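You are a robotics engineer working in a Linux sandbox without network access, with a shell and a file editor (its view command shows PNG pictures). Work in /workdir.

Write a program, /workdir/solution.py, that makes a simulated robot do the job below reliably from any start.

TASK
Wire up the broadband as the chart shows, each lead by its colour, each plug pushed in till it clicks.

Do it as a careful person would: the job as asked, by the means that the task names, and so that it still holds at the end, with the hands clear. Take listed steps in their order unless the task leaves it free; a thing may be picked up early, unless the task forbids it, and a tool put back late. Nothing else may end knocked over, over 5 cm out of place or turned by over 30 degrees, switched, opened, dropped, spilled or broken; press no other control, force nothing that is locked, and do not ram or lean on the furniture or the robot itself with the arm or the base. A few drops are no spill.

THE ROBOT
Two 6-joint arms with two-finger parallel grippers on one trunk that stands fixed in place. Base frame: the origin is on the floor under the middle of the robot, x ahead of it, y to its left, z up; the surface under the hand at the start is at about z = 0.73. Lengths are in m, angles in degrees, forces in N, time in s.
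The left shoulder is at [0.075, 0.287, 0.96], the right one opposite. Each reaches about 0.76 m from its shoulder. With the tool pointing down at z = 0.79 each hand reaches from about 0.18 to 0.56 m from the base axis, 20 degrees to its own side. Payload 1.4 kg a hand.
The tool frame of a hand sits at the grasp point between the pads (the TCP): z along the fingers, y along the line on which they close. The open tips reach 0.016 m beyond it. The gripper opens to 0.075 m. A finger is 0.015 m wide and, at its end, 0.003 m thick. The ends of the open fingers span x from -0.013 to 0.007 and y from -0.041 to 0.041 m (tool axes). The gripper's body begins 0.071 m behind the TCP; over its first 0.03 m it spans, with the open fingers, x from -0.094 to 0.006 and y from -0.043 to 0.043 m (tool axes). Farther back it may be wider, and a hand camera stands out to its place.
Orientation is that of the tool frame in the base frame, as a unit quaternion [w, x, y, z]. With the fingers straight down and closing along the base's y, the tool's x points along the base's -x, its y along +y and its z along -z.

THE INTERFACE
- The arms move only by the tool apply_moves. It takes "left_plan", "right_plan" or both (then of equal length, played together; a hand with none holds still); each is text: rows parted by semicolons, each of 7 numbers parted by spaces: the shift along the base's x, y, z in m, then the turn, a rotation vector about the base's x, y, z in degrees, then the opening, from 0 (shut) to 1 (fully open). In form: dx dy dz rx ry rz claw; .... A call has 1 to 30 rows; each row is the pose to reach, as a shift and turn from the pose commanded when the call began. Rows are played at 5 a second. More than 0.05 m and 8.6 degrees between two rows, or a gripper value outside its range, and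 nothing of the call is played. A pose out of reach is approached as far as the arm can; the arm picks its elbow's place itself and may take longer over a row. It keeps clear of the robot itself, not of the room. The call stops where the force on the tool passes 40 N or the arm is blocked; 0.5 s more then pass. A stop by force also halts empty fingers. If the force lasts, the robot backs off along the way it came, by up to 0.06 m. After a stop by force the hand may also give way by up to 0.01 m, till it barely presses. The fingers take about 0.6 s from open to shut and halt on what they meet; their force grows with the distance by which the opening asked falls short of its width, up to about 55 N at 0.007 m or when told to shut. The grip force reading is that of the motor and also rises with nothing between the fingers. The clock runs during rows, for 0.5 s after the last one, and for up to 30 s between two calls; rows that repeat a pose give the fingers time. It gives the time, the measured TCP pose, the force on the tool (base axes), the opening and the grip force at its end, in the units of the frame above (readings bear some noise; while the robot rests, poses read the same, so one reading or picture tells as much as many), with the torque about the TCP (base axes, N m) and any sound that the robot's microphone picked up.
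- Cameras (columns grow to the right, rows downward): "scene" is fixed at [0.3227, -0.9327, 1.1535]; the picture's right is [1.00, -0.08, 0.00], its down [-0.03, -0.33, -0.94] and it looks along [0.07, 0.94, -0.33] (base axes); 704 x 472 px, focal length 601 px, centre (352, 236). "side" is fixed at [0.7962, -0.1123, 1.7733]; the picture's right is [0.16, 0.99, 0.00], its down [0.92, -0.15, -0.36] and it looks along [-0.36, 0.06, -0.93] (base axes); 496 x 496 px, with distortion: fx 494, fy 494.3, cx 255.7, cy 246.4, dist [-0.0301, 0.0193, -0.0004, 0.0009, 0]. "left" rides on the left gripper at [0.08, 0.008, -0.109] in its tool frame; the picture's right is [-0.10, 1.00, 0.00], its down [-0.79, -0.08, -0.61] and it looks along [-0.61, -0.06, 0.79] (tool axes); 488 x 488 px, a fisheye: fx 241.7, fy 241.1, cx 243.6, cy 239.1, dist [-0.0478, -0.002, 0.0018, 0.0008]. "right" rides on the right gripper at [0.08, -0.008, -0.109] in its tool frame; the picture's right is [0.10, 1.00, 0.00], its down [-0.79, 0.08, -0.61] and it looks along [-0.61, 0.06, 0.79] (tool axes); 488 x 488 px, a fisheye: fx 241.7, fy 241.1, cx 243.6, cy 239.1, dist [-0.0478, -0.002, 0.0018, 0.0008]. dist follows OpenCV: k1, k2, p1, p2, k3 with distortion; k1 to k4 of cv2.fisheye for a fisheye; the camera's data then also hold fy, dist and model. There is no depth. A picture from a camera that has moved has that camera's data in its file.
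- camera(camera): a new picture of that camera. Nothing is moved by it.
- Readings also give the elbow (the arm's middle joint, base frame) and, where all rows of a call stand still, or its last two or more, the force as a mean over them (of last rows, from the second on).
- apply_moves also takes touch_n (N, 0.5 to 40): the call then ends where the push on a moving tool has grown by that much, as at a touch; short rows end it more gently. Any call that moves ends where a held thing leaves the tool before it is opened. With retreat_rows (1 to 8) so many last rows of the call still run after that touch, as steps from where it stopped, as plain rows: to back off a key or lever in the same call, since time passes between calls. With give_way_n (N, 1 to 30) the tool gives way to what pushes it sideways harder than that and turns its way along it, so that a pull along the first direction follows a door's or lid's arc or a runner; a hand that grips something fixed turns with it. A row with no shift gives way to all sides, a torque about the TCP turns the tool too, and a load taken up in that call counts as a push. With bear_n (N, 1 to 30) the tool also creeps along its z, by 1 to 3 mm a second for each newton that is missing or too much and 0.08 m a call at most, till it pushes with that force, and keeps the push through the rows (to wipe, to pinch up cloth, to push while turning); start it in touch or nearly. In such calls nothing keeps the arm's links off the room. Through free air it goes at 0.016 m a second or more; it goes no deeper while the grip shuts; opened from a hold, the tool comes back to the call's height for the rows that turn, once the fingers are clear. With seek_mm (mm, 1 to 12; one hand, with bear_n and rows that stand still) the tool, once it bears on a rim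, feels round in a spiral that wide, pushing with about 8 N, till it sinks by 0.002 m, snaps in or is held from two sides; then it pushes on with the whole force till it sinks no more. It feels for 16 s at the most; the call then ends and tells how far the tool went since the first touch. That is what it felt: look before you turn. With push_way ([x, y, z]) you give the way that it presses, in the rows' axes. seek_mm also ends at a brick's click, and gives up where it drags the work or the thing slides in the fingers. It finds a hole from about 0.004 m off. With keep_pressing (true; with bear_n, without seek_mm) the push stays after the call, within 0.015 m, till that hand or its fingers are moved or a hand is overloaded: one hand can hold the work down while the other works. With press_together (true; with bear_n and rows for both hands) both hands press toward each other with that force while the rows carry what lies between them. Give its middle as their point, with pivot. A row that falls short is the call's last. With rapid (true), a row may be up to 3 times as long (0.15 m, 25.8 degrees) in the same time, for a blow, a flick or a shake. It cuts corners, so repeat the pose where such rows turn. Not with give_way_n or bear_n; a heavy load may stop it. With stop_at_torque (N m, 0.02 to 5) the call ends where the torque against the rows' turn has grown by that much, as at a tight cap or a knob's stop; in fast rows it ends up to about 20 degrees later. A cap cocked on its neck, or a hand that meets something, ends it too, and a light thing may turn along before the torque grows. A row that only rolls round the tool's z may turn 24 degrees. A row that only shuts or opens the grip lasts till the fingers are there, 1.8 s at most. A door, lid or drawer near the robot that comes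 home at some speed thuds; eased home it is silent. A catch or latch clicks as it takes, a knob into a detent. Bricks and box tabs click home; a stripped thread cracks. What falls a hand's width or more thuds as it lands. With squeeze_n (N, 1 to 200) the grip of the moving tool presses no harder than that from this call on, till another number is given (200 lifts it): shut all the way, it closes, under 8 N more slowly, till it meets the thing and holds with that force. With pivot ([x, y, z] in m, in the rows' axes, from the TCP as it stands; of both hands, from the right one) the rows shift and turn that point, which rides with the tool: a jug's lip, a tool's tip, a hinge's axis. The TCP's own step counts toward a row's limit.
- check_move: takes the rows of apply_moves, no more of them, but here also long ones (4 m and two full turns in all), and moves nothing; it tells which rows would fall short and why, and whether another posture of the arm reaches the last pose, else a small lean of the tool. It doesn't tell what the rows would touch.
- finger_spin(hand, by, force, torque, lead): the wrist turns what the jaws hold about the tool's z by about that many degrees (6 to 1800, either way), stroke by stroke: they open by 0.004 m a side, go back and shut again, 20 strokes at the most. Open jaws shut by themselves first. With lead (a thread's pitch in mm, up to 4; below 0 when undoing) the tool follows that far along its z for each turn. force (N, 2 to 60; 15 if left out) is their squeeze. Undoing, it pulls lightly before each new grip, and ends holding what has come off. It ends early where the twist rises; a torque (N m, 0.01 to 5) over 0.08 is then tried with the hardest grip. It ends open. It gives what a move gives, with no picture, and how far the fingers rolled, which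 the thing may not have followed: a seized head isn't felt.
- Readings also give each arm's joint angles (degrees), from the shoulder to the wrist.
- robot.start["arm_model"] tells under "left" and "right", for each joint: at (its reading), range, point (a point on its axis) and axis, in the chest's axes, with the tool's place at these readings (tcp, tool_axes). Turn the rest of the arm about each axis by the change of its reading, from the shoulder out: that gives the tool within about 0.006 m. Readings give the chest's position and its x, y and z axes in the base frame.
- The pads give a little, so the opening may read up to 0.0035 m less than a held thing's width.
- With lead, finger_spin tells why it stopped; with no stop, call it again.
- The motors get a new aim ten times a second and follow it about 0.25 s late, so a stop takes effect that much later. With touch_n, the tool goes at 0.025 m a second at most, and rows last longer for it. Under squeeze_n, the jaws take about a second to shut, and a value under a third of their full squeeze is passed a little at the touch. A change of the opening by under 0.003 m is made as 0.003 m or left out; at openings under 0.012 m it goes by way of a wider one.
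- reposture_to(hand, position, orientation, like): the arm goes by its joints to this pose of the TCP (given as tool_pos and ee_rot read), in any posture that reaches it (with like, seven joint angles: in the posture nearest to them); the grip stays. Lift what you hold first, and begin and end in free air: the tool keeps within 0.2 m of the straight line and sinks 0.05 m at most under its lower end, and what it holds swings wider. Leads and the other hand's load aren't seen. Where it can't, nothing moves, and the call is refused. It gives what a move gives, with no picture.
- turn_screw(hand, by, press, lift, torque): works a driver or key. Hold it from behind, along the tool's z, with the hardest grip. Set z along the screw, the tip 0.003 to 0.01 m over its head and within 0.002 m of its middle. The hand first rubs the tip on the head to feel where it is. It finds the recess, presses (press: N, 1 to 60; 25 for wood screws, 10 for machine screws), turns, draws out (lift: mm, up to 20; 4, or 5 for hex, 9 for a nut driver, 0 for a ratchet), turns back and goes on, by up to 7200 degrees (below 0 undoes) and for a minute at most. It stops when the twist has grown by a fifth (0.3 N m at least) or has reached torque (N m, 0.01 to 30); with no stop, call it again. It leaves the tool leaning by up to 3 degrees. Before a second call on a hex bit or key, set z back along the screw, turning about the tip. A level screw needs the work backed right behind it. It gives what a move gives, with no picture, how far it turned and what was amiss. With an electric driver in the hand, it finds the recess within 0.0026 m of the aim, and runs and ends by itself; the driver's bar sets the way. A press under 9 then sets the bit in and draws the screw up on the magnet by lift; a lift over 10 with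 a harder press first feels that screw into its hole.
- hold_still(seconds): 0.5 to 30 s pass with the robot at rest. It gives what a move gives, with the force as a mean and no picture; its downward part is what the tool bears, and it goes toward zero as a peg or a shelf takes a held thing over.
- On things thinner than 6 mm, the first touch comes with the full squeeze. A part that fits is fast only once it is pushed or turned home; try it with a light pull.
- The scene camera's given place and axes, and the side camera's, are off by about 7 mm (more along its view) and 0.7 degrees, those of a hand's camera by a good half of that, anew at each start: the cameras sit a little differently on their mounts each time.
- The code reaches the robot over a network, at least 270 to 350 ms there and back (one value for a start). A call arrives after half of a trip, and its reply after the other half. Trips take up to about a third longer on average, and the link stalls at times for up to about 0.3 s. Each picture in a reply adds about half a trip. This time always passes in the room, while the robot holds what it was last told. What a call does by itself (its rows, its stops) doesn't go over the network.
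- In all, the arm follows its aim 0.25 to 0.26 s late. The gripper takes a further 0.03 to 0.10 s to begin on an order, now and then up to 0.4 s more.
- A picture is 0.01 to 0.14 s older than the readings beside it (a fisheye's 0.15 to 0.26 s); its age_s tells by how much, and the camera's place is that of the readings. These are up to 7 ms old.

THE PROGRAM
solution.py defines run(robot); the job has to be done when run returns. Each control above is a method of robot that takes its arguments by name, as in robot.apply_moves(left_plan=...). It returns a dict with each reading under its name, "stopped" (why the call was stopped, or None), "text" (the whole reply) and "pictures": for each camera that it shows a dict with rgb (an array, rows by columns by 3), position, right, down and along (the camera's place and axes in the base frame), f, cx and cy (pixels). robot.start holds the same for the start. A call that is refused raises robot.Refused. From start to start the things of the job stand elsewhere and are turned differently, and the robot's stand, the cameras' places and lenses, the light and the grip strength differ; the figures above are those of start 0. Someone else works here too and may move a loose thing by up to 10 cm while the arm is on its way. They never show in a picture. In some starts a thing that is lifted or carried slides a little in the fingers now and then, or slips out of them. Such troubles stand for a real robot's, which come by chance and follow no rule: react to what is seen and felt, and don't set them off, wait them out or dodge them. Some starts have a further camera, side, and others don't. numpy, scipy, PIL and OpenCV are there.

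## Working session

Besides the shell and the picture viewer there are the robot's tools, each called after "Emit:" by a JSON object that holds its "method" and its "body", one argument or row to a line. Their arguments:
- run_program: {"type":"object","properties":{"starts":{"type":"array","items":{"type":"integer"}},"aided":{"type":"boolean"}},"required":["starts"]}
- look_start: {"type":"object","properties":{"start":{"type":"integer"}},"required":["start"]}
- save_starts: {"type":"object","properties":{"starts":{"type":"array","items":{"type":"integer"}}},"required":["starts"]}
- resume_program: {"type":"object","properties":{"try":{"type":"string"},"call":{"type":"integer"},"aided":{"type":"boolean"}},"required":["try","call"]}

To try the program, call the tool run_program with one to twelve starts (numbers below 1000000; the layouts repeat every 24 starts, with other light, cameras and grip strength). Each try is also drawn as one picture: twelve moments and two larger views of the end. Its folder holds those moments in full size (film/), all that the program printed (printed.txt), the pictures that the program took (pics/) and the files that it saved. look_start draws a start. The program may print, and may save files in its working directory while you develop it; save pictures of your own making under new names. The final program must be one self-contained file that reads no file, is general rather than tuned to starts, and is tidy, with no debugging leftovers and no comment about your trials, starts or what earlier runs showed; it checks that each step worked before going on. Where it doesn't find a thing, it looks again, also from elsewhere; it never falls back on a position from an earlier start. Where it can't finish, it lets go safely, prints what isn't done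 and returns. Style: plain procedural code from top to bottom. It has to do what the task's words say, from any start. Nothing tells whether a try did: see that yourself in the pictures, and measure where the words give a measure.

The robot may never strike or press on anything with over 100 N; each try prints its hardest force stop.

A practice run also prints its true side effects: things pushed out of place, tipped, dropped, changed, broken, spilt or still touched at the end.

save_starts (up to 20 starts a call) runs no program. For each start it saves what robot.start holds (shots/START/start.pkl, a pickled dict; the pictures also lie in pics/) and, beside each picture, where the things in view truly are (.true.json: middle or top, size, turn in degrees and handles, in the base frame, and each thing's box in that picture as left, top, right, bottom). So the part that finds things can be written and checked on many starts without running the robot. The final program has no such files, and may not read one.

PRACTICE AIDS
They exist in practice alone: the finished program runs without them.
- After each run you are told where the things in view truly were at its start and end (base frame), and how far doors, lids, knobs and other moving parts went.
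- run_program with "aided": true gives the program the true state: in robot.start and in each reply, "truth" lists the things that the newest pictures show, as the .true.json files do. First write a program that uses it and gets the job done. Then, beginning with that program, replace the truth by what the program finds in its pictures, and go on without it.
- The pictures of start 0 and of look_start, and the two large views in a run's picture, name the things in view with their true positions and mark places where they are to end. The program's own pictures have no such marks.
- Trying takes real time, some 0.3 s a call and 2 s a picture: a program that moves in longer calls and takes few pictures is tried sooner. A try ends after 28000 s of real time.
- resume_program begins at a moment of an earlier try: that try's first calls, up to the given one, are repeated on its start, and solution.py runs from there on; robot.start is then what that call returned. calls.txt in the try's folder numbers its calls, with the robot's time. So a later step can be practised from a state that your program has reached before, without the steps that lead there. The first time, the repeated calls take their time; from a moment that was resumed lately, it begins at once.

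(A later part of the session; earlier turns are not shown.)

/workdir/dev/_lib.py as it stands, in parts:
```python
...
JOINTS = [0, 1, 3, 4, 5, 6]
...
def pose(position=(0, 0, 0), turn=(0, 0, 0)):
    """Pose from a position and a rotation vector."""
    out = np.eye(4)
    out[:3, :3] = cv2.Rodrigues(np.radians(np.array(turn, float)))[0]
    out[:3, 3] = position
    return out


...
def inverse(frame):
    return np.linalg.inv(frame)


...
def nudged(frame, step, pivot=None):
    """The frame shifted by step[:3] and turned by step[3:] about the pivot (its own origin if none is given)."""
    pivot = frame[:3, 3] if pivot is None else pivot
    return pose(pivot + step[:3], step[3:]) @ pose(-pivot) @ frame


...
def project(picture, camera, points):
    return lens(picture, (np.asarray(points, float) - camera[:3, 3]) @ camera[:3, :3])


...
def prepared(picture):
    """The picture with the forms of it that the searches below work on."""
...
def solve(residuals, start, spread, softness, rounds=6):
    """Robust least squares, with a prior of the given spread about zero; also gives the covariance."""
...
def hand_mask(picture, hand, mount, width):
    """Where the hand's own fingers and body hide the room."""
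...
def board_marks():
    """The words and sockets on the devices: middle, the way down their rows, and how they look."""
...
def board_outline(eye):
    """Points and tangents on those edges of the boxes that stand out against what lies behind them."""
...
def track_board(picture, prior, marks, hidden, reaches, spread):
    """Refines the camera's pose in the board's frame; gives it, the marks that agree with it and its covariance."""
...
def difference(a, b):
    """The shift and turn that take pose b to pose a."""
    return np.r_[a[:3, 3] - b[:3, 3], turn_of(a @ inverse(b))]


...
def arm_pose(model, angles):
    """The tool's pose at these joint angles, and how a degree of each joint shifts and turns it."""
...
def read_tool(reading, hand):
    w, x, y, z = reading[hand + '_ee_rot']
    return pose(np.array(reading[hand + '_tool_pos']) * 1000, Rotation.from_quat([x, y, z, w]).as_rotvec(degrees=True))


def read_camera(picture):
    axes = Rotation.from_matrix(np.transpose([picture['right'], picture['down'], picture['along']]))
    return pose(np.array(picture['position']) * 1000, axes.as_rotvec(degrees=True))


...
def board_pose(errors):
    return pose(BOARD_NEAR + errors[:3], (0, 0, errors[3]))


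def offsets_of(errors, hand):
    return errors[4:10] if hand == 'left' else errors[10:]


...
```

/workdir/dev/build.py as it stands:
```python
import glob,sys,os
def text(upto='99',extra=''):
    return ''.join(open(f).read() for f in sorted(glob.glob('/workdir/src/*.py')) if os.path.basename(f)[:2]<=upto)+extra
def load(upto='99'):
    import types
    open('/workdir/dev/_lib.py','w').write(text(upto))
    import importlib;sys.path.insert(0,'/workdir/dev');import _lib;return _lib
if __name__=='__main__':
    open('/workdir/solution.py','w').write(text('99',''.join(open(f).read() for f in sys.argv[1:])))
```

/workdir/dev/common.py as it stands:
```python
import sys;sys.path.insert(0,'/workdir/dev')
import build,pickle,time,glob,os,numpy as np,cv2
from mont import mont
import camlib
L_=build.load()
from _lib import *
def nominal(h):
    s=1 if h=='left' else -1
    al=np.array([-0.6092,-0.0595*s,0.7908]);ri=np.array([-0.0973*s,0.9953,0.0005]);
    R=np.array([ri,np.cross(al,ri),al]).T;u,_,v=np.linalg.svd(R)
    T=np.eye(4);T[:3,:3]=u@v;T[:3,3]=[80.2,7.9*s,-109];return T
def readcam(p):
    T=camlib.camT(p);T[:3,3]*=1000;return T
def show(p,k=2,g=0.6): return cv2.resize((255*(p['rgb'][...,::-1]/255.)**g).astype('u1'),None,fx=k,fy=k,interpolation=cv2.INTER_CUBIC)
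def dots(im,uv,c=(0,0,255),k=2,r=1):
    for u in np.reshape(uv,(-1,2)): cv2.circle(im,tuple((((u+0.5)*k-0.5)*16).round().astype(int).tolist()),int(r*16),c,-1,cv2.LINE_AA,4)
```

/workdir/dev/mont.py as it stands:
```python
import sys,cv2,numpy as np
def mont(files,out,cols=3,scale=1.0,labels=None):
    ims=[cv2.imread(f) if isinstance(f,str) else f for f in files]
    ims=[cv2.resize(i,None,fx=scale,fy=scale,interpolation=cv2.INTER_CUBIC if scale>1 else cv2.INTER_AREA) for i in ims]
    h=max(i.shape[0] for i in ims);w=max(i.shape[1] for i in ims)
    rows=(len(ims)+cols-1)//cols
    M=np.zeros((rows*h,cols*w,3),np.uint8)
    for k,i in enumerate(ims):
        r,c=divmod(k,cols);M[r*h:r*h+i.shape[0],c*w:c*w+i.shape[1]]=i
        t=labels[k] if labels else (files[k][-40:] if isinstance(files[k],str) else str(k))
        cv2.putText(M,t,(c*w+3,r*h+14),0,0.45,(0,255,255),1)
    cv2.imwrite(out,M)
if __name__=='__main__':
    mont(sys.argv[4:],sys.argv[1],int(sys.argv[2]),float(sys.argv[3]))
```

```bash
cd /workdir; awk '/^\[83 /,/^\[96 /' runs/024_start49/log.txt | cut -c1-220; echo; awk '/^\[303 /,/^\[324 /' runs/024_start54/log.txt | cut -c1-220; cd dev; python - <<'E'
from common import *
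ims=[cv2.imread(f) for f in ('/workdir/runs/024_start49/site_026.png','/workdir/runs/024_start54/site_084.png','/workdir/runs/024_start54/site_086.png')]
for run,i in (('024_start49',27),('024_start54',85),('024_start54',87)):
    L=pickle.load(open('/workdir/runs/%s/log.pkl'%run,'rb'));ims.append(cv2.rotate(show(L[i]['pic'],1.0,0.7),cv2.ROTATE_180))
mont(ims,'/workdir/view/a.png',3,1,list('abcdef'))
E
```

```text
[83 133s] LOOK #25 is_home right marks 19 tool [ -37.61 -292.1    97.16] corr [-0.93  0.41 -0.62  0.13 -0.19  0.1 ] sd [0.23 0.17 0.2  0.04 0.11 0.06]
[83 133s] HOME? #25 12 V [-2.   5.2] true-est nose [-0.01  0.    0.16
[83 133s] ==== RESULT black ('BACKUP', '12 V') home
[83 133s] ORDER whiL 10.4 yelR 10.6 redR 10.7 redL 10.8 bluL 13.2 bluR 13.4 yelL 14.3 whiR 15.4
[83 133s] ==== WIRE white ('DRIVE', 'USB') [ -75. -248.] 1
[84 136s]   mv look_from r 7 [-7.72 44.66 28.26 -0.02 35.78 -0.13] short [ 0.28  0.96 -4.44 -0.18  0.72 -0.28] F [ 5.8 -0.5 -0.7] w 75.0/75 g0  
[85 136s] LOOK #26 inspect right marks 14 tool [ -45.89 -251.34  134.06] corr [-0.22 -1.93 -0.27 -0.26 -0.17 -0.15] sd [0.36 0.26 0.3  0.07 0.16 0.05]
[85 136s] INSPECT #26 right True [ -75. -248.] 1 true-est nose [-1.59  0.49 -0.5 ] pitch/yaw [ 0. -0.] covers [('black', -7.5)]
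[85 136s] ORDER whiL 10.4 yelR 10.7 redR 10.8 redL 10.8 bluL 13.3 bluR 13.4 yelL 14.4 whiR 15.4
[85 136s] SHIFTS 338 ('right', '[ -58. -248.] 1', 24, array([ -58.46, -203.13,   19.1 ]), '[ -75. -203.] 1')
[86 140s]   mv look_from r 2 [-12.22   3.13 -34.23  -0.03   0.93   0.95] short [ 1.78 -0.87  5.67  0.07 -1.15  0.43] F [ 2.3 -0.1 -1. ] w 24.3/24 g0  
[87 140s] LOOK #27 shift_plug right marks 11 tool [ -59.42 -247.14   94.52] corr [ 0.85  0.1   0.02 -0.08 -0.05 -0.11] sd [0.29 0.29 0.33 0.08 0.17 0.06]
[88 142s]   mv set_astride r 4 [  1.32  -1.   -54.37   0.15  -1.09   0.54] short [-3.68  1.3  -7.47  0.17  1.07 -0.2 ] F [ 0.9 -0.1  1.6] w 24.3/24 g0  
[89 143s]   mv set_astride r 3 [ -3.59   1.3  -23.5    0.17   1.07  -0.2 ] short [-0.09  0.5  -9.6   0.05  0.16 -0.18] F [-5.8  1.   4.3] w 24.0/24 g0  
[89 143s] GRIP right width 24.0 pitch 0 off [ 0.14 -0.49 18.53]
[90 145s]   mv let_go r 3 [-0.1   0.   18.03 -0.    0.    0.  ] short [ 2.2   0.1  13.73  0.   -0.69 -0.1 ] F [-0.9  0.4  0. ] w 24.3/24 g0  
[91 147s]   mv let_go r 6 [ 1.88  0.12 62.18  0.   -0.69 -0.1 ] short [ 0.28 -0.48  3.88 -0.   -0.68  0.25] F [ 0.6  0.1 -1.1] w 40.3/40 g0  
[91 147s] ==== RESULT white ('DRIVE', 'USB') not gripped
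[91 147s] ORDER redR 11.5 yelR 11.7 redL 11.8 whiL 12.4 bluR 13.5 bluL 13.5 yelL 14.6 whiR 15.4
[91 147s] ==== WIRE red ('ROUTER', 'PHONE') [-130.  276.] -9
[92 149s]   mv rise r 4 [-0.43  0.04 53.81  0.   -0.01  0.  ] short [ 0.47  0.54 -1.29  0.   -0.01  0.  ] F [-3.3 -0.2 -0.8] w 40.3/40 g0  
[93 151s]   mv park r 6 [-152.23 -125.87   70.79   -0.19  -14.27   -0.79] short [-2.63 -3.47 -2.61  0.21  0.58 -0.11] F [1.2 0.7 0.5] w 40.3/40 g0  
[94 153s]   mv look_from l 5 [115.95 -90.86 -86.84   0.51  14.65   0.01] short [-1.45  0.64  3.26  0.14  0.32  0.1 ] F [-9.7  2.6 -1. ] w 75.0/75 g0  
[95 153s] LOOK #28 inspect left marks 12 tool [-97.61 276.64 126.29] corr [ 0.84  1.47 -0.52 -0.16 -0.2   0.06] sd [0.63 0.45 0.55 0.1  0.21 0.09]
[95 153s] INSPECT #28 left True [-129.  276.] -8 true-est nose [-0.11 -1.03 -0.5 ] pitch/yaw [ 0. -1.] covers []
[95 153s] ORDER redR 11.6 yelR 11.7 redL 11.8 whiL 12.4 bluR 13.5 bluL 13.5 yelL 14.6 whiR 15.4
[96 158s]   mv look_from l 8 [-38.14   1.08 -35.25  -2.65 -35.38  -8.17] short [ 0.46  0.38  0.95  0.15 -0.39 -0.09] F [ 4.  -1.1  0. ] w 31.2/31 g0  

[303 522s] LOOK #83 is_home left marks 17 tool [-37.59 146.72  99.27] corr [ 0.    2.16 -0.34 -0.   -0.08  0.17] sd [0.17 0.14 0.19 0.03 0.1  0.05]
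[303 522s] HOME? #83 WAN [0.8 8. ] true-est nose [-0.25  0.    0.  
[303 522s] ==== RESULT yellow ('ROUTER', 'WAN') home
[303 522s] ORDER bluL 3.3
[303 522s] ==== WIRE blue ('ROUTER', 'LAN') [-89. 130.] 57
[304 525s]   mv look_from l 6 [-37.22 -15.96  26.01  -0.07  28.17  -0.58] short [ 0.58  0.64 -2.39 -0.03  0.2  -0.08] F [-2.8  0.8 -0.3] w 75.0/75 g0  
[305 525s] LOOK #84 inspect left marks 12 tool [-75.59 128.95 132.31] corr [-1.01 -0.9  -0.02 -0.04 -0.28 -0.01] sd [0.3  0.21 0.37 0.04 0.16 0.04]
[305 525s] INSPECT #84 left True [-88. 133.] 53 true-est nose [-1.04  2.31 -0.5 ] pitch/yaw [0. 3.] covers [('yellow', 19.5)]
[305 525s] ORDER bluL 3.4
[305 525s] SHIFTS 509 ('right', '[-190.   -2.] 57', 15.4, array([-123.03, -127.5 ,   28.34]), '[-99.  45.] 83')
[306 528s]   mv rise l 2 [-0.27  0.14 17.72  0.   -0.   -0.  ] short [ 1.43 -1.16  4.72 -0.33 -0.46 -0.14] F [-0.2  0.  -1.2] w 75.0/75 g0  
[307 530s]   mv park l 8 [-126.91  246.94   77.29    1.31   -7.67   -0.14] short [-1.51 -0.96 -2.21  0.01  0.17 -0.25] F [ 0.9 -1.1  0.1] w 75.0/75 g0  
[308 534s]   mv look_from r 11 [  16.85  362.29 -115.88    2.99    2.53   57.05] short [ 1.35 -0.21  1.02  0.15 -0.01 -0.16] F [-2.6 -1.4  0.1] w 15.4/15 g0  
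[309 534s] LOOK #85 shift_plug right marks 0 tool [-194.41   -6.04   98.97] corr [ 0.  0.  0.  0. -0. -0.] sd [2.12 2.17 2.24 0.48 0.35 0.4 ]
[310 537s]   mv set_astride r 4 [  1.12  -0.41 -58.42   0.13   0.06  -0.16] short [-0.38 -2.11 -3.32 -0.34 -0.07  0.02] F [-0.2  0.   0.4] w 15.4/15 g0  
[311 538s]   mv set_astride r 2 [ -0.48  -2.2  -19.55  -0.34  -0.07   0.02] short [-0.38 -1.   -9.85 -0.24 -0.01  0.03] F [-2.3 -0.9  8.3] w 15.1/15 g0  
[311 538s] GRIP right width 15.1 pitch 14 off [ 0.31  0.95 18.77]
[312 540s]   mv let_go r 6 [-14.41   0.19  65.95  -0.03  -0.07   0.  ] short [ 2.59  2.29 16.05  0.36 -0.5  -0.21] F [ 0.9 -0.1 -0.6] w 15.4/15 g0  
[312 540s] ==== RESULT blue ('ROUTER', 'LAN') not gripped
[312 540s] ORDER bluL 5.4
[312 540s] ==== WIRE blue ('ROUTER', 'LAN') [-88. 133.] 53
[313 542s]   mv rise r 5 [ 0.07  0.04 66.76 -0.    0.   -0.  ] short [-0.73  1.14  0.86  0.16 -0.3   0.08] F [ 0.3 -0.2 -1.6] w 15.4/15 g0  
[314 545s]   mv park r 11 [   0.5  -355.35   72.96   -1.56   -3.51  -56.89] short [ 2.9  -1.55 -3.04  0.68  0.64  0.1 ] F [-0.9  0.6 -0.9] w 15.4/15 g0  
[315 548s]   mv look_from l 8 [ 129.63 -245.07  -94.93   -1.61    7.85   -0.33] short [-1.07  3.93 -3.23  0.3   0.35  0.34] F [-2.7  2.3  0. ] w 75.0/75 g0  
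[316 548s] LOOK #86 inspect left marks 12 tool [-71.62 129.86 133.07] corr [ 0.44  0.96 -0.02 -0.03 -0.05  0.05] sd [0.3  0.2  0.36 0.04 0.15 0.04]
[316 548s] INSPECT #86 left True [-88. 134.] 52 true-est nose [-3.    2.05 -0.5 ] pitch/yaw [0. 4.] covers [('yellow', 17.5)]
[316 548s] ORDER bluL 5.5
[316 548s] SHIFTS 513 ('right', '[-200.  -18.] 64', 15.4, array([-130.3 , -139.13,   27.1 ]), '[-101.   49.] 81')
[317 550s]   mv rise l 2 [-0.27  0.12 16.94 -0.    0.    0.  ] short [ 1.03 -0.58  2.14 -0.24 -0.34  0.1 ] F [-1.5  1.2 -0.2] w 75.0/75 g0  
[318 553s]   mv park l 8 [-131.23  246.41   74.67    1.68   -7.62    0.44] short [-0.83 -3.89 -0.13  0.01 -0.13 -0.18] F [0.9 0.1 0.1] w 75.0/75 g0  
[319 556s]   mv look_from r 12 [  11.22  344.44 -123.34   -5.41   16.3    63.56] short [-2.08 -0.06 -2.34 -0.56  0.06 -0.21] F [-2.4 -1.6  0. ] w 15.4/15 g0  
[320 556s] LOOK #87 shift_plug right marks 1 tool [-198.15  -17.85  102.4 ] corr [ 0.  0.  0. -0. -0.  0.] sd [1.77 2.08 2.2  0.44 0.36 0.35]
[321 560s]   mv set_astride r 5 [ -2.35  -0.31 -62.86  -0.5   -0.25  -0.13] short [-0.65 -0.11 -1.16  0.14  0.04 -0.  ] F [ 0.2 -0.2  1. ] w 15.4/15 g0  
[322 561s]   mv set_astride r 2 [ -0.76  -0.2  -17.34   0.14   0.04  -0.  ] short [ -1.96  -1.8  -10.64   0.01   0.22  -0.17] F [0.8 0.8 5.5] w 15.4/15 g0  
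[322 561s] GRIP right width 15.4 pitch 0 off [ 1.92  1.74 19.57]
[323 562s]   mv let_go r 3 [ 0.11  0.08 18.2  -0.   -0.   -0.  ] short [ 1.61  3.68 16.2   0.54 -0.6   0.26] F [ 4.3  4.2 -2.5] w 15.4/15 g0  
[324 565s]   mv let_go r 6 [ 1.81  3.86 64.    0.54 -0.6   0.26] short [-0.49 -0.14  0.6  -0.31  0.07  0.16] F [ 4.3  3.4 -0.7] w 40.3/40 g0  
```

View /workdir/view/a.png

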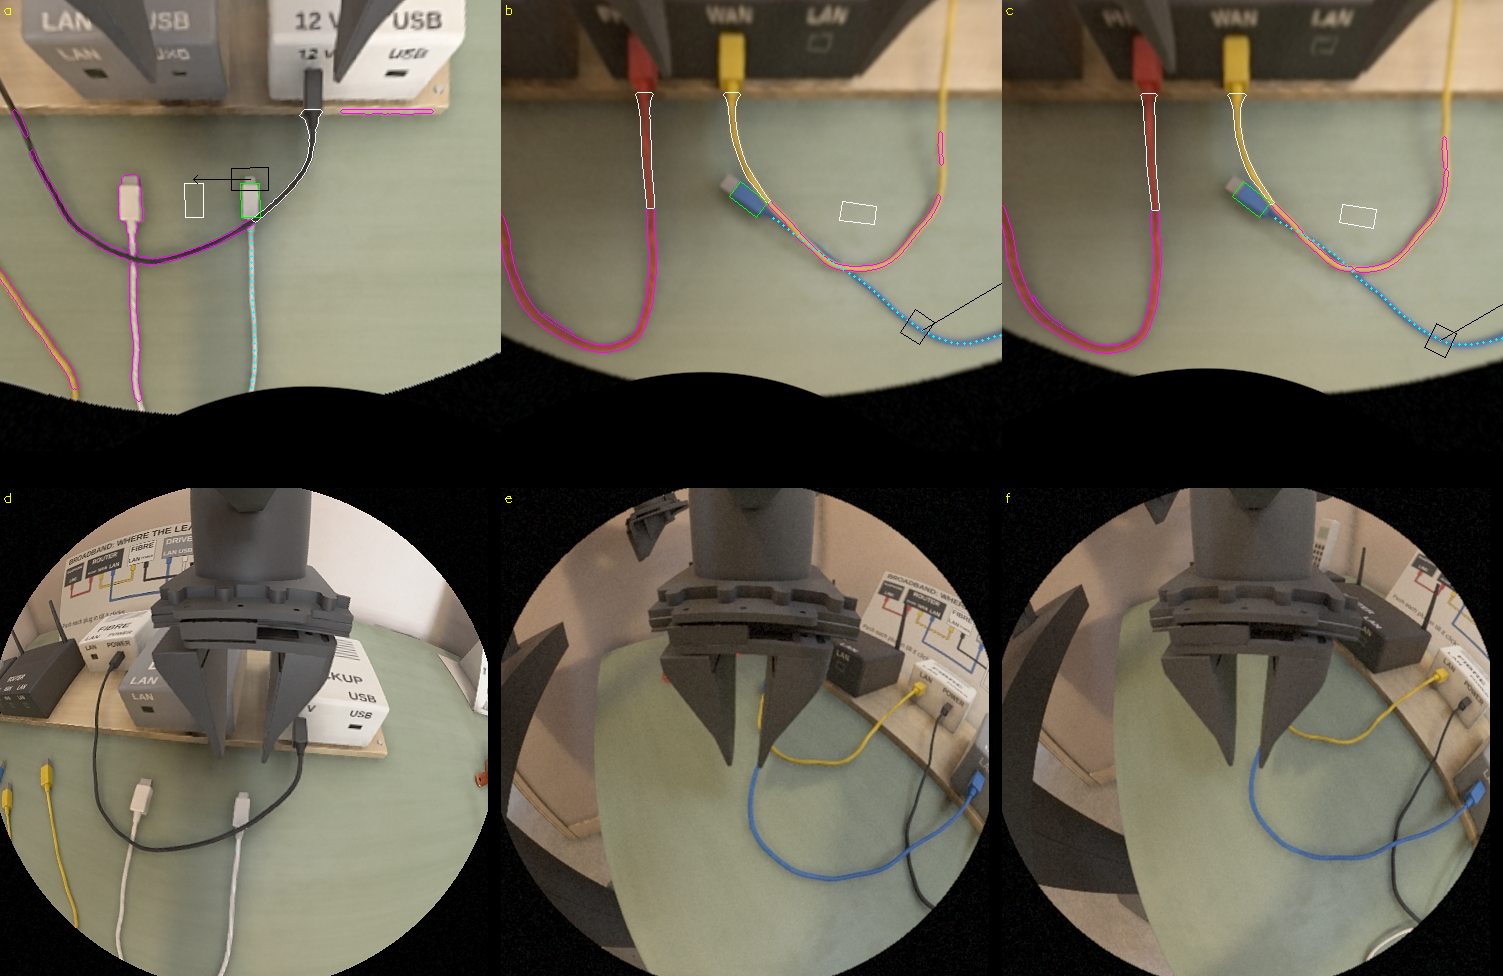

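```bash
cd /workdir/dev; cat > t_ov.py <<'E'
from common import *
ims=[];labs=[];marks=board_marks()
for run,I in eval(sys.argv[1]):
  L=pickle.load(open('/workdir/runs/%s/log.pkl'%run,'rb'))
  for i in I:
    e=L[i];p=prepared(e['pic']);im=show(p,2,0.7);T=e['T']
    pts,_=board_outline(T[:3,3]);dots(im,project(p,T,pts),(0,0,255),2,1.5)
    dots(im,project(p,T,np.array([m[0] for m in marks])),(0,255,0),2,2)
    hid=hand_mask(p,e['h'],e['M'],e['w'])
    best=(None,0)
    rng=np.random.default_rng(0)
    for k in range(int(sys.argv[2]) if len(sys.argv)>2 else 0):
        g=nudged(T,rng.normal(0,1,6)*[8,8,8,2,2,2]);c,n,_=track_board(p,g,marks,hid,(12,6,3,2),[10,10,10,3,3,3])
        if n>best[1]: best=(c,n)
    if best[1]:
        dots(im,project(p,best[0],board_outline(T[:3,3])[0]),(255,255,0),2,1.5)
        print(run,i,e.get('n'),best[1],difference(best[0]@inverse(e['M']),T@inverse(e['M'])).round(1),e['r'][e['h']+'_joint angles'])
    ims.append(cv2.rotate(im,cv2.ROTATE_180));labs.append('%s %d'%(run,i))
mont(ims,'/workdir/view/a.png',2,1,labs)
E
python t_ov.py "[('024_start54',[85,87])]" 25
```

```text
024_start54 85 0 3 [ -8.6  -9.  -17.6  -2.8   3.   -0.5] [40.6, 36.8, 0.0, 94.2, 41.7, 87.4, -18.2]
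024_start54 87 1 3 [ 18.7 -15.7   0.9  -1.3   3.2   5.5] [41.8, 46.1, 0.0, 78.8, 61.1, 90.9, -24.5]
```

View /workdir/view/a.png

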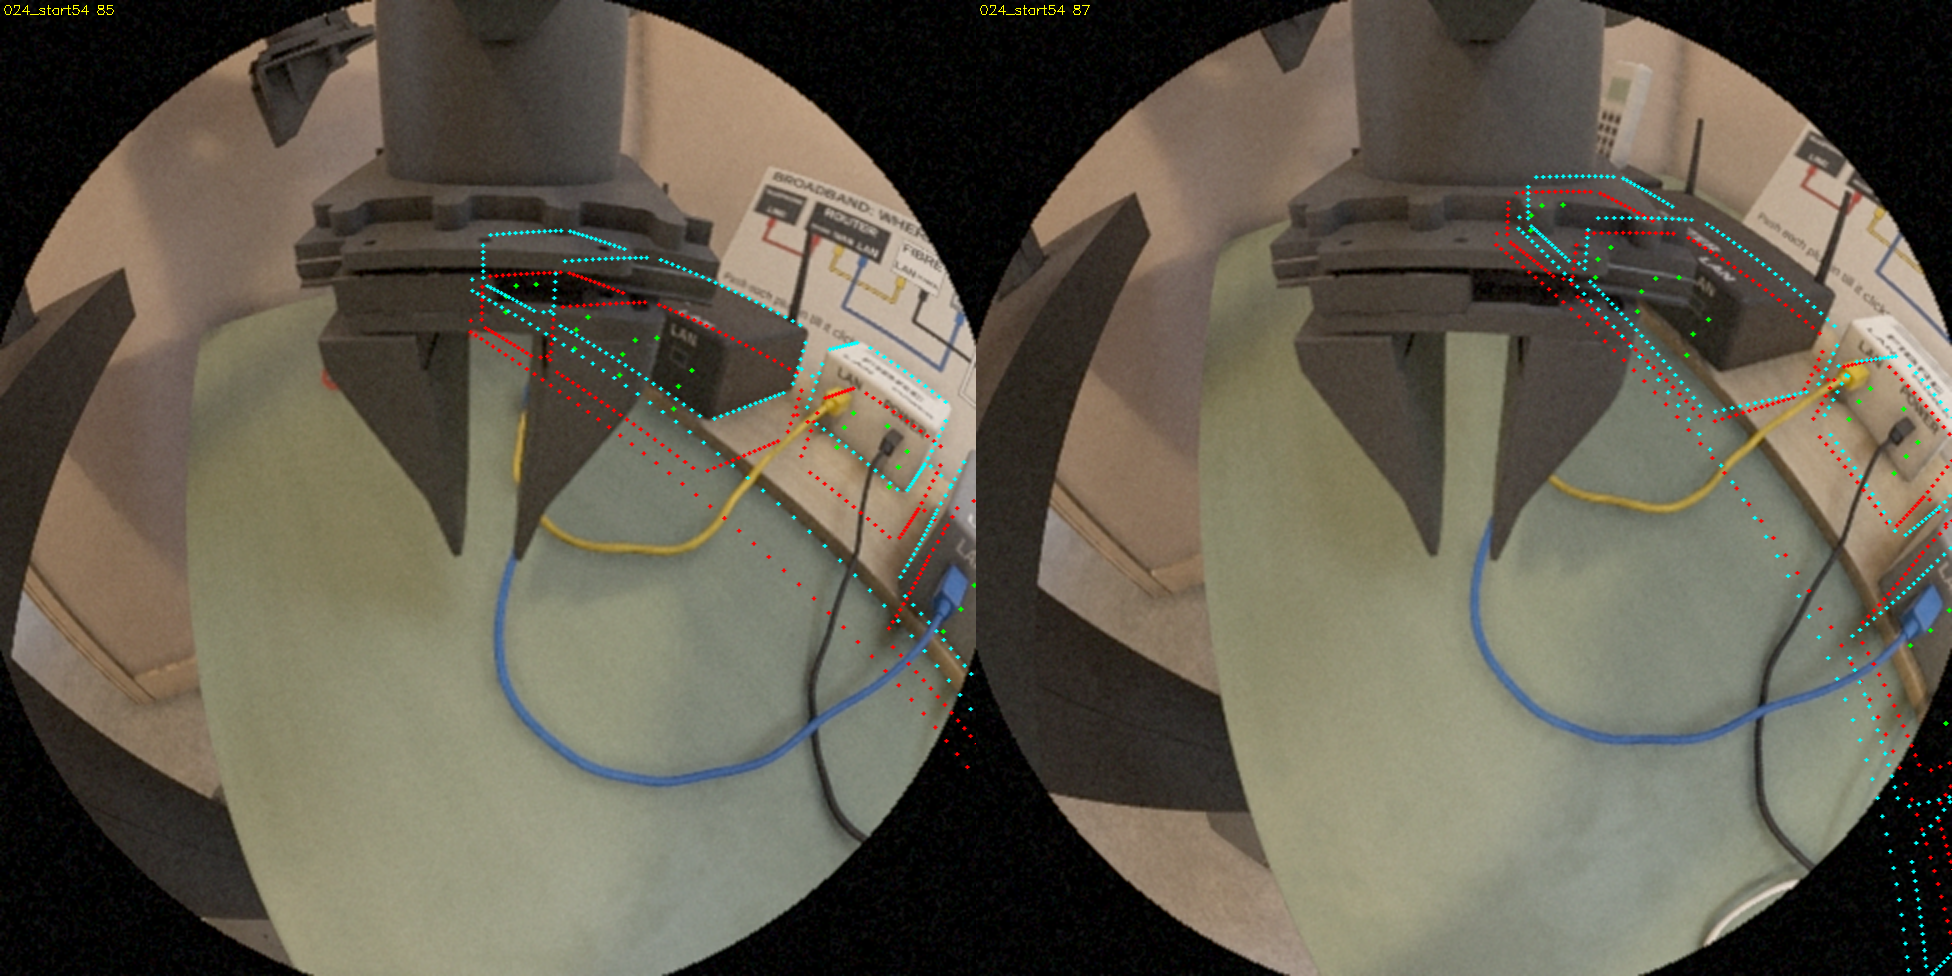

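```bash
cd /workdir/dev; cat > t_off.py <<'E'
from common import *
np.set_printoptions(precision=1,suppress=True,linewidth=200)
run,h=sys.argv[1],sys.argv[2]
L=pickle.load(open('/workdir/runs/%s/log.pkl'%run,'rb'))
B=board_pose(L[-1]['state']['errors'])
B=pose((round((B[0,3]-11.3)/50)*50+11.3,round((B[1,3]-20)/50)*50+20,730))
for i,e in enumerate(L):
    if e['h']!=h or 'n' not in e: continue
    m=e['state']['models'][h];a=np.array(e['r'][h+'_joint angles'])[JOINTS]
    true=B@e['T']@inverse(e['M']);rd=read_tool(e['r'],h);P,J=arm_pose(m,a)
    moved=difference(read_camera(e['pic'])@inverse(nominal(h)),rd)[:3]
    d=difference(true,rd);W=np.diag([1,1,1,4,4,4.]);q=np.linalg.solve(J.T@W@W@J+0.5*np.eye(6),J.T@W@W@d)
    print(i,e['tag'][:9].ljust(9),'n%2d'%e['n'],a,'off',q,'est',offsets_of(e['state']['errors'],h),'drift',e['state']['drifts'][h],'mv',moved)
E
python t_off.py 024_start54 right | sed -n 1,75p | cut -c1-230
```

```text
10 survey    n24 [26.7 22.  94.9 53.4 96.3 23.9] off [-0.1 -1.6  1.9 -2.4 -1.1  2. ] est [ 1.7 -0.3  0.1 -2.1 -1.2  1.9] drift [ 0.3  0.5 -0.3 -0.  -0.1 -0. ] mv [-0.2  0.4  0.2]
11 survey    n12 [ -9.   14.6 104.6  50.1  89.7 -11. ] off [-0.9 -1.7  1.5 -2.1 -1.7  1.4] est [ 1.6 -0.5  0.3 -2.1 -1.4  1.9] drift [ 0.1  0.7  1.   0.3 -0.2 -0.1] mv [-0.2  0.4  0.3]
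12 inspect   n15 [-11.2  42.2  75.1  65.5  91.2 -13.5] off [-0.7 -1.7  2.1 -2.8 -1.7  1.6] est [ 1.5 -0.7  0.5 -2.2 -1.5  1.9] drift [ 0.2  1.2 -0.1  0.2 -0.3 -0.1] mv [0.1 0.6 0.4]
13 take_plug n10 [-19.1  12.9 131.6   5.4  76.6 -25.2] off [-1.1 -1.8  1.5 -1.7 -2.   1.3] est [ 1.5 -0.7  0.7 -2.5 -1.5  2. ] drift [-0.7  0.4  0.5  0.2 -0.  -0. ] mv [-0.8  0.7  0.2]
14 push_home n17 [-2.2 44.1 87.3 35.  91.2 -4.2] off [-0.8 -1.6  2.2 -2.8 -1.7  1.4] est [ 1.5 -0.6  0.7 -2.5 -1.6  1.9] drift [-0.2 -0.9 -0.4  0.  -0.1  0. ] mv [-0.3  0.5  0.3]
15 push_home n13 [ -2.3  36.  110.2   0.3  90.   -4. ] off [-0.7 -1.6  1.9 -2.3 -1.7  1.4] est [ 1.4 -0.6  0.7 -2.5 -1.6  1.9] drift [-0.3 -0.1 -0.  -0.   0.1  0.1] mv [-0.4  0.7  0.4]
16 push_home n12 [ -2.3  36.1 107.9   1.5  90.   -4. ] off [-0.7 -1.6  2.  -2.4 -1.7  1.4] est [ 1.4 -0.6  0.7 -2.5 -1.6  1.8] drift [-0.1 -0.3  0.  -0.1  0.   0.1] mv [-0.2  0.7  0.1]
17 push_home n12 [ -2.4  37.1 107.6   1.6  90.   -4. ] off [-0.7 -1.6  2.  -2.4 -1.7  1.4] est [ 1.4 -0.6  0.7 -2.5 -1.6  1.8] drift [-0.3 -0.2 -0.  -0.   0.1  0.1] mv [-0.5  0.7  0.3]
18 is_home   n19 [ -2.4  31.  106.3   9.2  90.   -4.1] off [-0.7 -1.7  1.9 -2.2 -1.7  1.4] est [ 1.4 -0.6  0.7 -2.5 -1.6  1.8] drift [-0.4 -0.3  0.2 -0.   0.1  0. ] mv [-0.7  0.8  0.3]
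19 inspect   n15 [ 2.5 48.6 62.1 63.3 91.4  0. ] off [-0.7 -1.9  2.9 -3.1 -1.5  1.5] est [ 1.4 -0.5  0.7 -2.5 -1.6  1.8] drift [-0.4 -0.8 -0.6 -0.  -0.3 -0.1] mv [-0.5  0.6  0.3]
20 take_plug n16 [  0.7  26.4 113.    8.3  83.3 -13.6] off [-0.7 -1.7  2.  -2.3 -1.7  1.4] est [ 1.4 -0.6  0.8 -2.5 -1.6  1.8] drift [-0.5 -0.1 -0.1 -0.   0.1  0. ] mv [-0.7  0.  -0.3]
21 push_home n17 [ 9.1 45.2 84.6 36.  94.   6.8] off [-0.6 -1.6  2.3 -2.8 -1.4  1.5] est [ 1.4 -0.6  0.8 -2.6 -1.5  1.8] drift [ 0.5 -1.  -0.3 -0.2 -0.1 -0. ] mv [-0.2  0.6  0.5]
22 push_home n16 [ 10.3  36.4 107.5   1.9  97.2   6.1] off [-0.6 -1.6  2.  -2.4 -1.7  1.4] est [ 1.3 -0.6  0.8 -2.6 -1.6  1.7] drift [ 0.2 -0.4 -0.3 -0.   0.1  0.2] mv [-0.4  0.3  0.1]
23 push_home n16 [ 10.1  37.8 106.1   2.7  97.4   6.2] off [-0.6 -1.6  2.1 -2.5 -1.8  1.3] est [ 1.4 -0.6  0.8 -2.5 -1.6  1.7] drift [ 0.   0.3 -0.1  0.   0.1  0.3] mv [-0.5  0.4  0.3]
24 push_home n15 [ 10.   38.  105.7   2.4  97.5   6.2] off [-0.6 -1.6  2.1 -2.6 -1.7  1.4] est [ 1.4 -0.6  0.8 -2.5 -1.6  1.7] drift [ 0.1 -0.1 -0.2  0.   0.   0.2] mv [-0.1  0.5  0.1]
25 is_home   n22 [ 10.   31.5 105.1   9.6  97.5   6.3] off [-0.6 -1.7  2.1 -2.6 -1.6  1.4] est [ 1.3 -0.6  0.8 -2.6 -1.6  1.7] drift [-0.  -0.7 -0.1 -0.1 -0.1  0.1] mv [-0.4  0.4  0.1]
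26 inspect   n19 [14.  47.6 63.8 62.9 93.6 11.9] off [-0.6 -1.7  2.6 -2.9 -1.4  1.6] est [ 1.3 -0.5  0.8 -2.6 -1.6  1.7] drift [ 0.  -0.9 -0.9 -0.1 -0.1 -0.1] mv [-0.4  0.7  0.1]
27 take_plug n21 [ 17.3  25.9 114.6   6.8  97.8   7.8] off [-0.6 -1.7  2.1 -2.5 -1.6  1.4] est [ 1.3 -0.6  0.9 -2.6 -1.5  1.7] drift [ 0.2 -0.8  0.1 -0.1 -0.   0.1] mv [-0.6  0.3  0.2]
28 push_home n15 [ -9.2  45.1  84.9  36.1  88.8 -10.9] off [-0.9 -1.6  2.3 -2.9 -1.8  1.5] est [ 1.3 -0.6  0.8 -2.6 -1.6  1.7] drift [ 0.  -0.   0.   0.1 -0.2 -0.2] mv [-0.4  0.6 -0.2]
29 push_home n10 [-10.   37.  106.4   3.1  85.5 -10.4] off [-0.9 -1.6  2.  -2.4 -2.   1.3] est [ 1.3 -0.6  0.9 -2.6 -1.6  1.7] drift [-0.4  0.7  0.3  0.2  0.   0.1] mv [-0.7  0.4  0.1]
30 push_home n 9 [-10.   37.6 106.    3.   85.5 -10.5] off [-0.8 -1.6  1.9 -2.2 -1.8  1.4] est [ 1.3 -0.6  0.9 -2.7 -1.6  1.7] drift [0.1 0.8 0.6 0.1 0.1 0. ] mv [-0.1  0.4  0.5]
31 push_home n 9 [-10.1  38.4 105.3   2.5  85.4 -10.1] off [-0.7 -1.6  1.9 -2.2 -1.7  1.5] est [ 1.3 -0.6  1.  -2.7 -1.6  1.7] drift [-0.1  0.8  0.4  0.   0.1 -0. ] mv [-0.3  0.6  0.1]
32 is_home   n17 [-10.3  32.3 104.   10.8  85.2 -10.5] off [-0.7 -1.7  1.9 -2.2 -1.7  1.5] est [ 1.4 -0.7  1.  -2.7 -1.6  1.8] drift [-0.1  0.9  0.5  0.   0.  -0. ] mv [-0.3  0.7  0.2]
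33 inspect   n14 [10.8 41.9 73.7 58.8 93.4  8.3] off [-0.5 -1.6  2.2 -2.7 -1.5  1.6] est [ 1.4 -0.6  1.  -2.7 -1.6  1.8] drift [ 0.2  0.  -0.3 -0.1 -0.1  0. ] mv [-0.   0.6  0.1]
34 take_plug n11 [  6.6  21.7 121.6   4.2  73.  -26.4] off [-0.6 -1.9  2.  -2.1 -1.6  1.3] est [ 1.4 -0.6  1.  -2.7 -1.6  1.8] drift [-0.3 -0.1  0.4 -0.1 -0.   0.1] mv [-0.5  0.2  0.2]
35 push_home n18 [23.8 67.4 44.6 52.6 99.2 20.6] off [-0.3 -1.6  2.9 -2.8 -1.2  1.7] est [ 1.4 -0.4  1.  -2.7 -1.5  1.8] drift [-1.  -1.  -1.6 -0.3 -0.1  0.1] mv [-0.1  0.5  0.1]
36 push_home n10 [ 23.7  63.6  56.5  24.4 106.   16.6] off [-0.4 -1.9  3.2 -2.9 -1.4  1.4] est [ 1.4 -0.4  1.  -2.7 -1.5  1.7] drift [-0.9 -1.  -0.8 -0.2 -0.   0.2] mv [-0.3  0.1  0.7]
37 push_home n 8 [ 23.3  65.   54.7  24.8 106.   16.6] off [-0.4 -1.8  3.2 -2.9 -1.6  1.4] est [ 1.4 -0.3  1.  -2.7 -1.6  1.7] drift [-0.9 -0.8 -0.6 -0.1  0.   0.3] mv [-0.1  0.3  0.3]
38 push_home n 8 [ 23.3  65.8  53.3  25.4 106.   16.6] off [-0.4 -1.8  3.2 -2.9 -1.6  1.4] est [ 1.4 -0.3  1.  -2.7 -1.6  1.6] drift [-0.7 -0.9 -0.4 -0.1  0.   0.3] mv [-0.5  0.6  0.2]
39 is_home   n15 [ 23.9  60.4  53.3  30.3 106.7  17.3] off [-0.4 -1.9  3.  -2.8 -1.4  1.5] est [ 1.4 -0.3  1.  -2.7 -1.5  1.6] drift [-0.3 -1.1  0.2 -0.1 -0.1  0.1] mv [ 0.5 -0.5  0.5]
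40 inspect   n22 [ 48.6  73.9  17.4  76.2 109.7  43.8] off [ 0.  -1.2 -1.6 -2.6 -0.9  2. ] est [ 1.3 -0.8  1.2 -3.4 -1.5  1.6] drift [ 6.8  8.  12.3  1.9 -2.4 -0. ] mv [-0.3  1.2 -1. ]
41 take_plug n 1 [ 50.4  62.9  44.5  54.7 120.4  50.5] off [ 0.  -2.1  0.4 -3.6 -0.8  2.1] est [ 1.3 -0.8  1.2 -3.4 -1.5  1.6] drift [ 6.8  8.  12.3  1.9 -2.4 -0. ] mv [-1.1  0.  -0.5]
42 inspect   n 6 [ 48.6  75.3  16.7  78.5 109.1  44. ] off [ 0.  -1.4 -1.3 -1.9 -1.7  2.8] est [ 1.3 -1.1  1.1 -3.6 -1.6  1.7] drift [ 1.5  5.1  8.2  1.6 -1.  -0.6] mv [1.4 2.4 2.5]
43 take_plug n 0 [ 50.2  69.3  37.   57.4 121.4  49.7] off [ 0.1 -2.2  0.5 -2.5 -1.5  3.1] est [ 1.3 -1.1  1.1 -3.6 -1.6  1.7] drift [ 1.5  5.1  8.2  1.6 -1.  -0.6] mv [-0.4  0.3  0.8]
44 inspect   n16 [28.3 58.3 46.4 72.8 96.  25.9] off [-0.2 -1.6  2.9 -3.  -1.1  1.9] est [ 1.3 -1.   1.3 -3.5 -1.5  1.7] drift [-3.7 -2.5 -5.6 -0.7  0.5 -0. ] mv [-0.3  0.7  0.6]
45 take_plug n24 [ 36.3  29.5 113.3  -1.  111.5  20.3] off [-0.1 -1.4  2.  -2.5 -1.1  1.6] est [ 1.3 -1.1  1.6 -3.4 -1.5  1.7] drift [-0.6 -1.3 -4.4 -0.7  0.4  0.1] mv [-0.1  0.4 -0. ]
46 push_home n18 [ 29.9  67.1  44.8  48.5 102.9  25.8] off [-0.2 -1.5  2.7 -2.6 -1.2  1.7] est [ 1.3 -0.9  1.6 -3.4 -1.4  1.7] drift [-3.1 -1.9 -3.8 -0.5  0.4  0.1] mv [-0.4  0.6  0.3]
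47 push_home n 6 [ 29.5  65.9  55.9  18.8 111.3  19.8] off [-0.3 -1.7  3.  -2.8 -1.3  1.5] est [ 1.3 -0.7  1.7 -3.3 -1.5  1.6] drift [-1.8 -1.  -2.8 -0.3  0.3  0.3] mv [-0.1  0.7  0.3]
48 push_home n 5 [ 29.4  67.5  51.9  21.7 111.6  20. ] off [-0.2 -1.7  3.  -2.7 -1.3  1.5] est [ 1.3 -0.6  1.7 -3.3 -1.5  1.6] drift [-1.5 -0.9 -1.7 -0.3  0.2  0.3] mv [-0.1  0.3  0.4]
49 push_home n 4 [ 29.3  68.4  50.8  21.9 111.6  19.9] off [-0.2 -1.8  3.3 -2.8 -1.2  1.4] est [ 1.3 -0.6  1.8 -3.3 -1.5  1.5] drift [-1.7 -0.6 -1.2 -0.3  0.1  0.3] mv [-0.6  0.5 -0. ]
50 is_home   n12 [ 29.1  64.   46.9  29.5 111.7  20.5] off [-0.2 -1.8  3.  -2.6 -1.2  1.6] est [ 1.3 -0.5  1.8 -3.3 -1.5  1.5] drift [-1.3 -1.  -0.4 -0.2 -0.   0.1] mv [-0.2  0.4  0.2]
65 inspect   n 6 [ 48.1  69.   25.8  72.2 108.5  43.3] off [-0.3 -0.7 -0.4 -1.5 -2.   0.5] est [ 1.6 -1.   1.6 -3.4 -1.5  1.3] drift [2.2 0.6 2.8 0.2 0.3 0.9] mv [1.7 3.9 2.2]
66 take_plug n15 [ 50.9  56.4  60.4  44.3 121.8  49.8] off [-0.1 -0.9  2.5 -2.3 -0.9  2.1] est [ 1.5 -0.7  2.  -3.3 -1.5  1.3] drift [-1.  -2.7 -5.5 -0.7  0.1 -0.3] mv [1.6 2.8 3.1]
67 inspect   n19 [ 48.6  64.9  29.4  69.2 108.6  44.1] off [ 0.3 -0.6  2.  -1.8 -0.7  2.3] est [ 1.6 -0.6  2.  -3.2 -1.4  1.4] drift [-3.5 -1.2 -4.2 -0.5 -0.1 -0.3] mv [-1.6 -0.9 -2.6]
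68 take_plug n13 [ 49.9  62.3  46.   52.6 120.5  50.6] off [-0.  -1.2  2.6 -2.6 -0.8  2.1] est [ 1.6 -0.5  2.  -3.2 -1.3  1.4] drift [ 0.3 -0.5 -0.5  0.1 -0.5 -0.2] mv [-0.6  0.9  0.2]
69 push_home n16 [16.3 46.6 81.2 38.2 95.4 13.6] off [-0.6 -1.5  2.2 -2.7 -1.4  1.7] est [ 1.6 -0.5  1.8 -3.2 -1.3  1.4] drift [ 2.6 -0.1  2.1  0.2 -0.3 -0.4] mv [-0.3  0.6  0.3]
70 push_home n14 [ 18.   38.6 105.    3.4 101.7  11.9] off [-0.4 -1.6  2.  -2.5 -1.4  1.6] est [ 1.6 -0.5  1.6 -3.2 -1.4  1.5] drift [ 2.6  1.1  1.9  0.2 -0.2 -0.1] mv [0.6 0.9 1.1]
71 push_home n15 [ 17.7  38.7 103.4   4.4 101.5  12.1] off [-0.3 -1.6  2.2 -2.6 -1.5  1.5] est [ 1.6 -0.5  1.5 -3.2 -1.4  1.5] drift [ 0.9  1.2  0.6  0.1 -0.   0.1] mv [-0.4  0.7  0.1]
72 push_home n14 [ 17.5  39.5 103.1   4.1 101.7  12.4] off [-0.4 -1.5  2.2 -2.6 -1.6  1.4] est [ 1.6 -0.5  1.5 -3.2 -1.4  1.5] drift [0.9 0.8 0.3 0.2 0.  0.1] mv [-0.2  0.6 -0.1]
73 is_home   n22 [ 17.3  34.4 100.1  12.5 101.6  12.4] off [-0.5 -1.7  2.2 -2.6 -1.5  1.4] est [ 1.6 -0.5  1.4 -3.2 -1.4  1.5] drift [ 0.6 -0.4  0.5  0.1 -0.   0. ] mv [-0.2  0.6  0.2]
74 inspect   n18 [ 47.8  75.6  17.   74.4 109.9  42.6] off [ 0.1 -1.4 -1.7 -2.5 -0.9  2. ] est [ 1.6 -1.5  1.9 -3.7 -1.3  1.6] drift [ 5.6  7.9 12.8  1.8 -2.1 -0.1] mv [1.7 3.1 8.9]
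85 shift_plu n 0 [ 40.6  36.8  94.2  41.7  87.4 -18.2] off [ 0.2 -3.8  1.7 -3.7 -1.3  2.1] est [ 1.6 -1.5  1.8 -3.6 -1.4  1.6] drift [ 5.6  7.9 12.8  1.8 -2.1 -0.1] mv [-0.3  0.3  0.3]
87 shift_plu n 1 [ 41.8  46.1  78.8  61.1  90.9 -24.5] off [ 0.1 -3.7  1.4 -3.4 -1.4  2.1] est [ 1.6 -1.5  1.8 -3.6 -1.4  1.6] drift [ 5.6  7.9 12.8  1.8 -2.1 -0.1] mv [-0.4  0.5  0.5]
103 is_home   n 1 [-10.9  34.2 103.7  11.8  86.9 -11.9] off [-0.2 -4.   2.4 -3.2 -3.   2.8] est [ 1.6 -1.5  1.8 -3.6 -1.4  1.6] drift [ 5.6  7.9 12.8  1.8 -2.1 -0.1] mv [-0.3  0.7  0.3]
104 is_home   n12 [ -3.1  33.4 105.4  10.7  90.4  -5.9] off [-0.7 -1.7  2.1 -2.6 -1.8  1.5] est [ 1.5 -1.3  2.  -3.5 -1.4  1.6] drift [ 0.2 -0.4 -0.9  0.3  0.3 -0.1] mv [-0.5  0.8  0.3]
105 is_home   n17 [ 10.2  31.3 104.6  10.   97.4   6.1] off [-0.6 -1.7  2.  -2.4 -1.6  1.4] est [ 1.5 -1.2  2.  -3.4 -1.5  1.6] drift [ 0.5 -0.4 -0.6  0.   0.4  0.1] mv [-0.4  0.8  0.1]
106 is_home   n20 [ 17.6  34.2 100.1  12.9 101.7  12.4] off [-0.5 -1.7  2.1 -2.5 -1.5  1.4] est [ 1.5 -1.2  2.  -3.4 -1.5  1.6] drift [ 0.5 -0.4 -0.3 -0.1  0.2  0.1] mv [0.3 0.5 1. ]
107 is_home   n12 [ 23.4  60.5  53.7  30.7 105.9  16.4] off [-0.5 -1.8  3.  -2.8 -1.4  1.6] est [ 1.4 -1.   1.9 -3.3 -1.5  1.5] drift [-2.  -1.7 -2.3 -0.1  0.3  0. ] mv [-0.3  0.8 -0.2]
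108 is_home   n11 [ 29.4  63.7  48.2  28.8 111.6  20.1] off [-0.4 -1.8  3.1 -2.7 -1.2  1.6] est [ 1.5 -0.9  1.9 -3.3 -1.5  1.5] drift [-2.1 -1.3 -1.5 -0.2  0.1  0. ] mv [-0.5  0.5  0.4]
109 survey    n19 [30.  39.8 66.4 64.3 98.2 27.5] off [ 0.  -1.4  2.1 -2.5 -1.1  2. ] est [ 1.5 -0.9  1.9 -3.2 -1.5  1.5] drift [-1.1  1.9  0.  -0.2 -0.1 -0. ] mv [-0.5  0.6 -0.1]
110 survey    n 7 [-1.4 26.7 88.2 54.5 91.2 -3.2] off [-0.6 -1.9  2.2 -2.7 -1.5  1.6] est [ 1.5 -0.9  1.8 -3.2 -1.5  1.5] drift [ 0.6  0.4  1.9  0.1 -0.4 -0.2] mv [-0.   0.5  0.1]
113 inspect   n13 [ -9.8  58.7  42.7  69.1  88.8 -12.1] off [-1.  -1.8  2.8 -2.9 -1.8  1.4] est [ 1.5 -0.9  1.7 -3.2 -1.6  1.5] drift [-1.5 -0.6  0.1  0.3 -0.3 -0.2] mv [-0.3  0.2  0.3]
114 shift_plu n 8 [-5.3 41.7 82.7 47.8 99.8 34.8] off [-0.9 -1.7  2.4 -3.  -1.7  1.5] est [ 1.4 -0.9  1.7 -3.2 -1.6  1.6] drift [ 1.1 -0.8  0.5  0.1 -0.3 -0.2] mv [-0.   0.7  0.1]
115 survey    n16 [ 25.2  14.2 104.8  51.6  96.9  22.4] off [-0.3 -1.6  1.8 -2.3 -1.3  2. ] est [ 1.4 -0.9  1.6 -3.2 -1.5  1.6] drift [ 0.4  0.5  0.8 -0.2 -0.1 -0.1] mv [-0.1  0.5 -0. ]
116 survey    n 6 [-15.9   9.2 110.4  50.   87.9 -18. ] off [-1.  -1.9  1.6 -2.2 -1.9  1.2] est [ 1.4 -0.8  1.5 -3.2 -1.6  1.6] drift [ 0.6  0.5  1.9  0.3 -0.2 -0.1] mv [-0.2  0.9  0.5]
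119 inspect   n16 [-7.6 57.6 46.5 66.5 89.9 -9.5] off [-0.7 -1.8  3.1 -3.1 -1.8  1.4] est [ 1.5 -0.7  1.5 -3.1 -1.6  1.6] drift [-2.   1.1 -1.6  0.1 -0.1  0.1] mv [-0.8  2.3 -1.4]
120 shift_plu n11 [-7.3 44.9 75.8 48.8 96.4 16.9] off [-0.7 -1.7  2.2 -2.9 -1.6  1.4] est [ 1.5 -0.8  1.5 -3.2 -1.6  1.6] drift [ 0.8  0.2  0.5 -0.  -0.2  0.1] mv [0.1 1.5 0.4]
121 inspect   n14 [ -9.8  58.7  42.8  72.3  90.4 -11.3] off [-0.9 -1.9  2.9 -3.1 -1.7  1.5] est [ 1.5 -0.8  1.5 -3.1 -1.6  1.6] drift [-1.5 -0.3 -0.3  0.1 -0.3 -0.2] mv [-0.4  0.6  0.1]
122 inspect   n 8 [-19.2  47.3  67.1  68.7  91.5 -21.8] off [-1.  -1.9  2.6 -3.  -1.9  1.4] est [ 1.5 -0.8  1.5 -3.1 -1.7  1.6] drift [-0.4  0.4  0.7  0.1 -0.3 -0.2] mv [-0.8  0.6  0.4]
123 take_plug n 3 [-14.4  23.4 114.7  24.4 122.   51.3] off [-1.  -1.9  1.9 -2.6 -1.7  1.5] est [ 1.5 -0.8  1.4 -3.1 -1.7  1.6] drift [ 0.9 -0.5  1.1  0.  -0.2 -0.1] mv [-0.   0.7  0.1]
124 push_home n14 [ -9.2  44.9  85.5  35.7  88.9 -11. ] off [-0.9 -1.6  2.3 -3.  -1.8  1.3] est [ 1.5 -0.8  1.4 -3.1 -1.7  1.6] drift [ 0.5 -0.3 -0.3  0.  -0.1  0. ] mv [-0.3  0.5  0.2]
125 push_home n 4 [-11.2  35.5 121.  -21.6  82.6  -9.4] off [-0.8 -1.7  2.  -2.4 -1.8  1.5] est [ 1.5 -0.7  1.3 -3.1 -1.7  1.6] drift [ 0.6  0.5 -0.6  0.1  0.2  0. ] mv [-0.3  0.3  0.1]
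126 push_home n 4 [-11.1  35.6 120.2 -21.9  82.9  -9.4] off [-0.9 -1.7  2.1 -2.3 -1.8  1.5] est [ 1.5 -0.7  1.3 -3.1 -1.7  1.7] drift [ 0.3 -0.3 -0.2  0.1  0.2 -0.1] mv [-0.4  0.4  0.1]
127 push_home n 4 [-11.   36.5 119.3 -21.8  82.9  -9.4] off [-1.  -1.7  2.1 -2.4 -1.7  1.5] est [ 1.4 -0.7  1.3 -3.  -1.7  1.7] drift [ 0.3 -0.8 -0.1  0.1  0.2 -0.2] mv [-0.3  0.6  0. ]
128 push_home n10 [-10.   36.5 104.2  11.7  86.1 -11.3] off [-1.  -1.6  2.  -2.5 -1.8  1.4] est [ 1.4 -0.7  1.3 -3.  -1.7  1.7] drift [ 0.3 -0.8  0.   0.1  0.1 -0. ] mv [-0.4  0.5  0. ]
```

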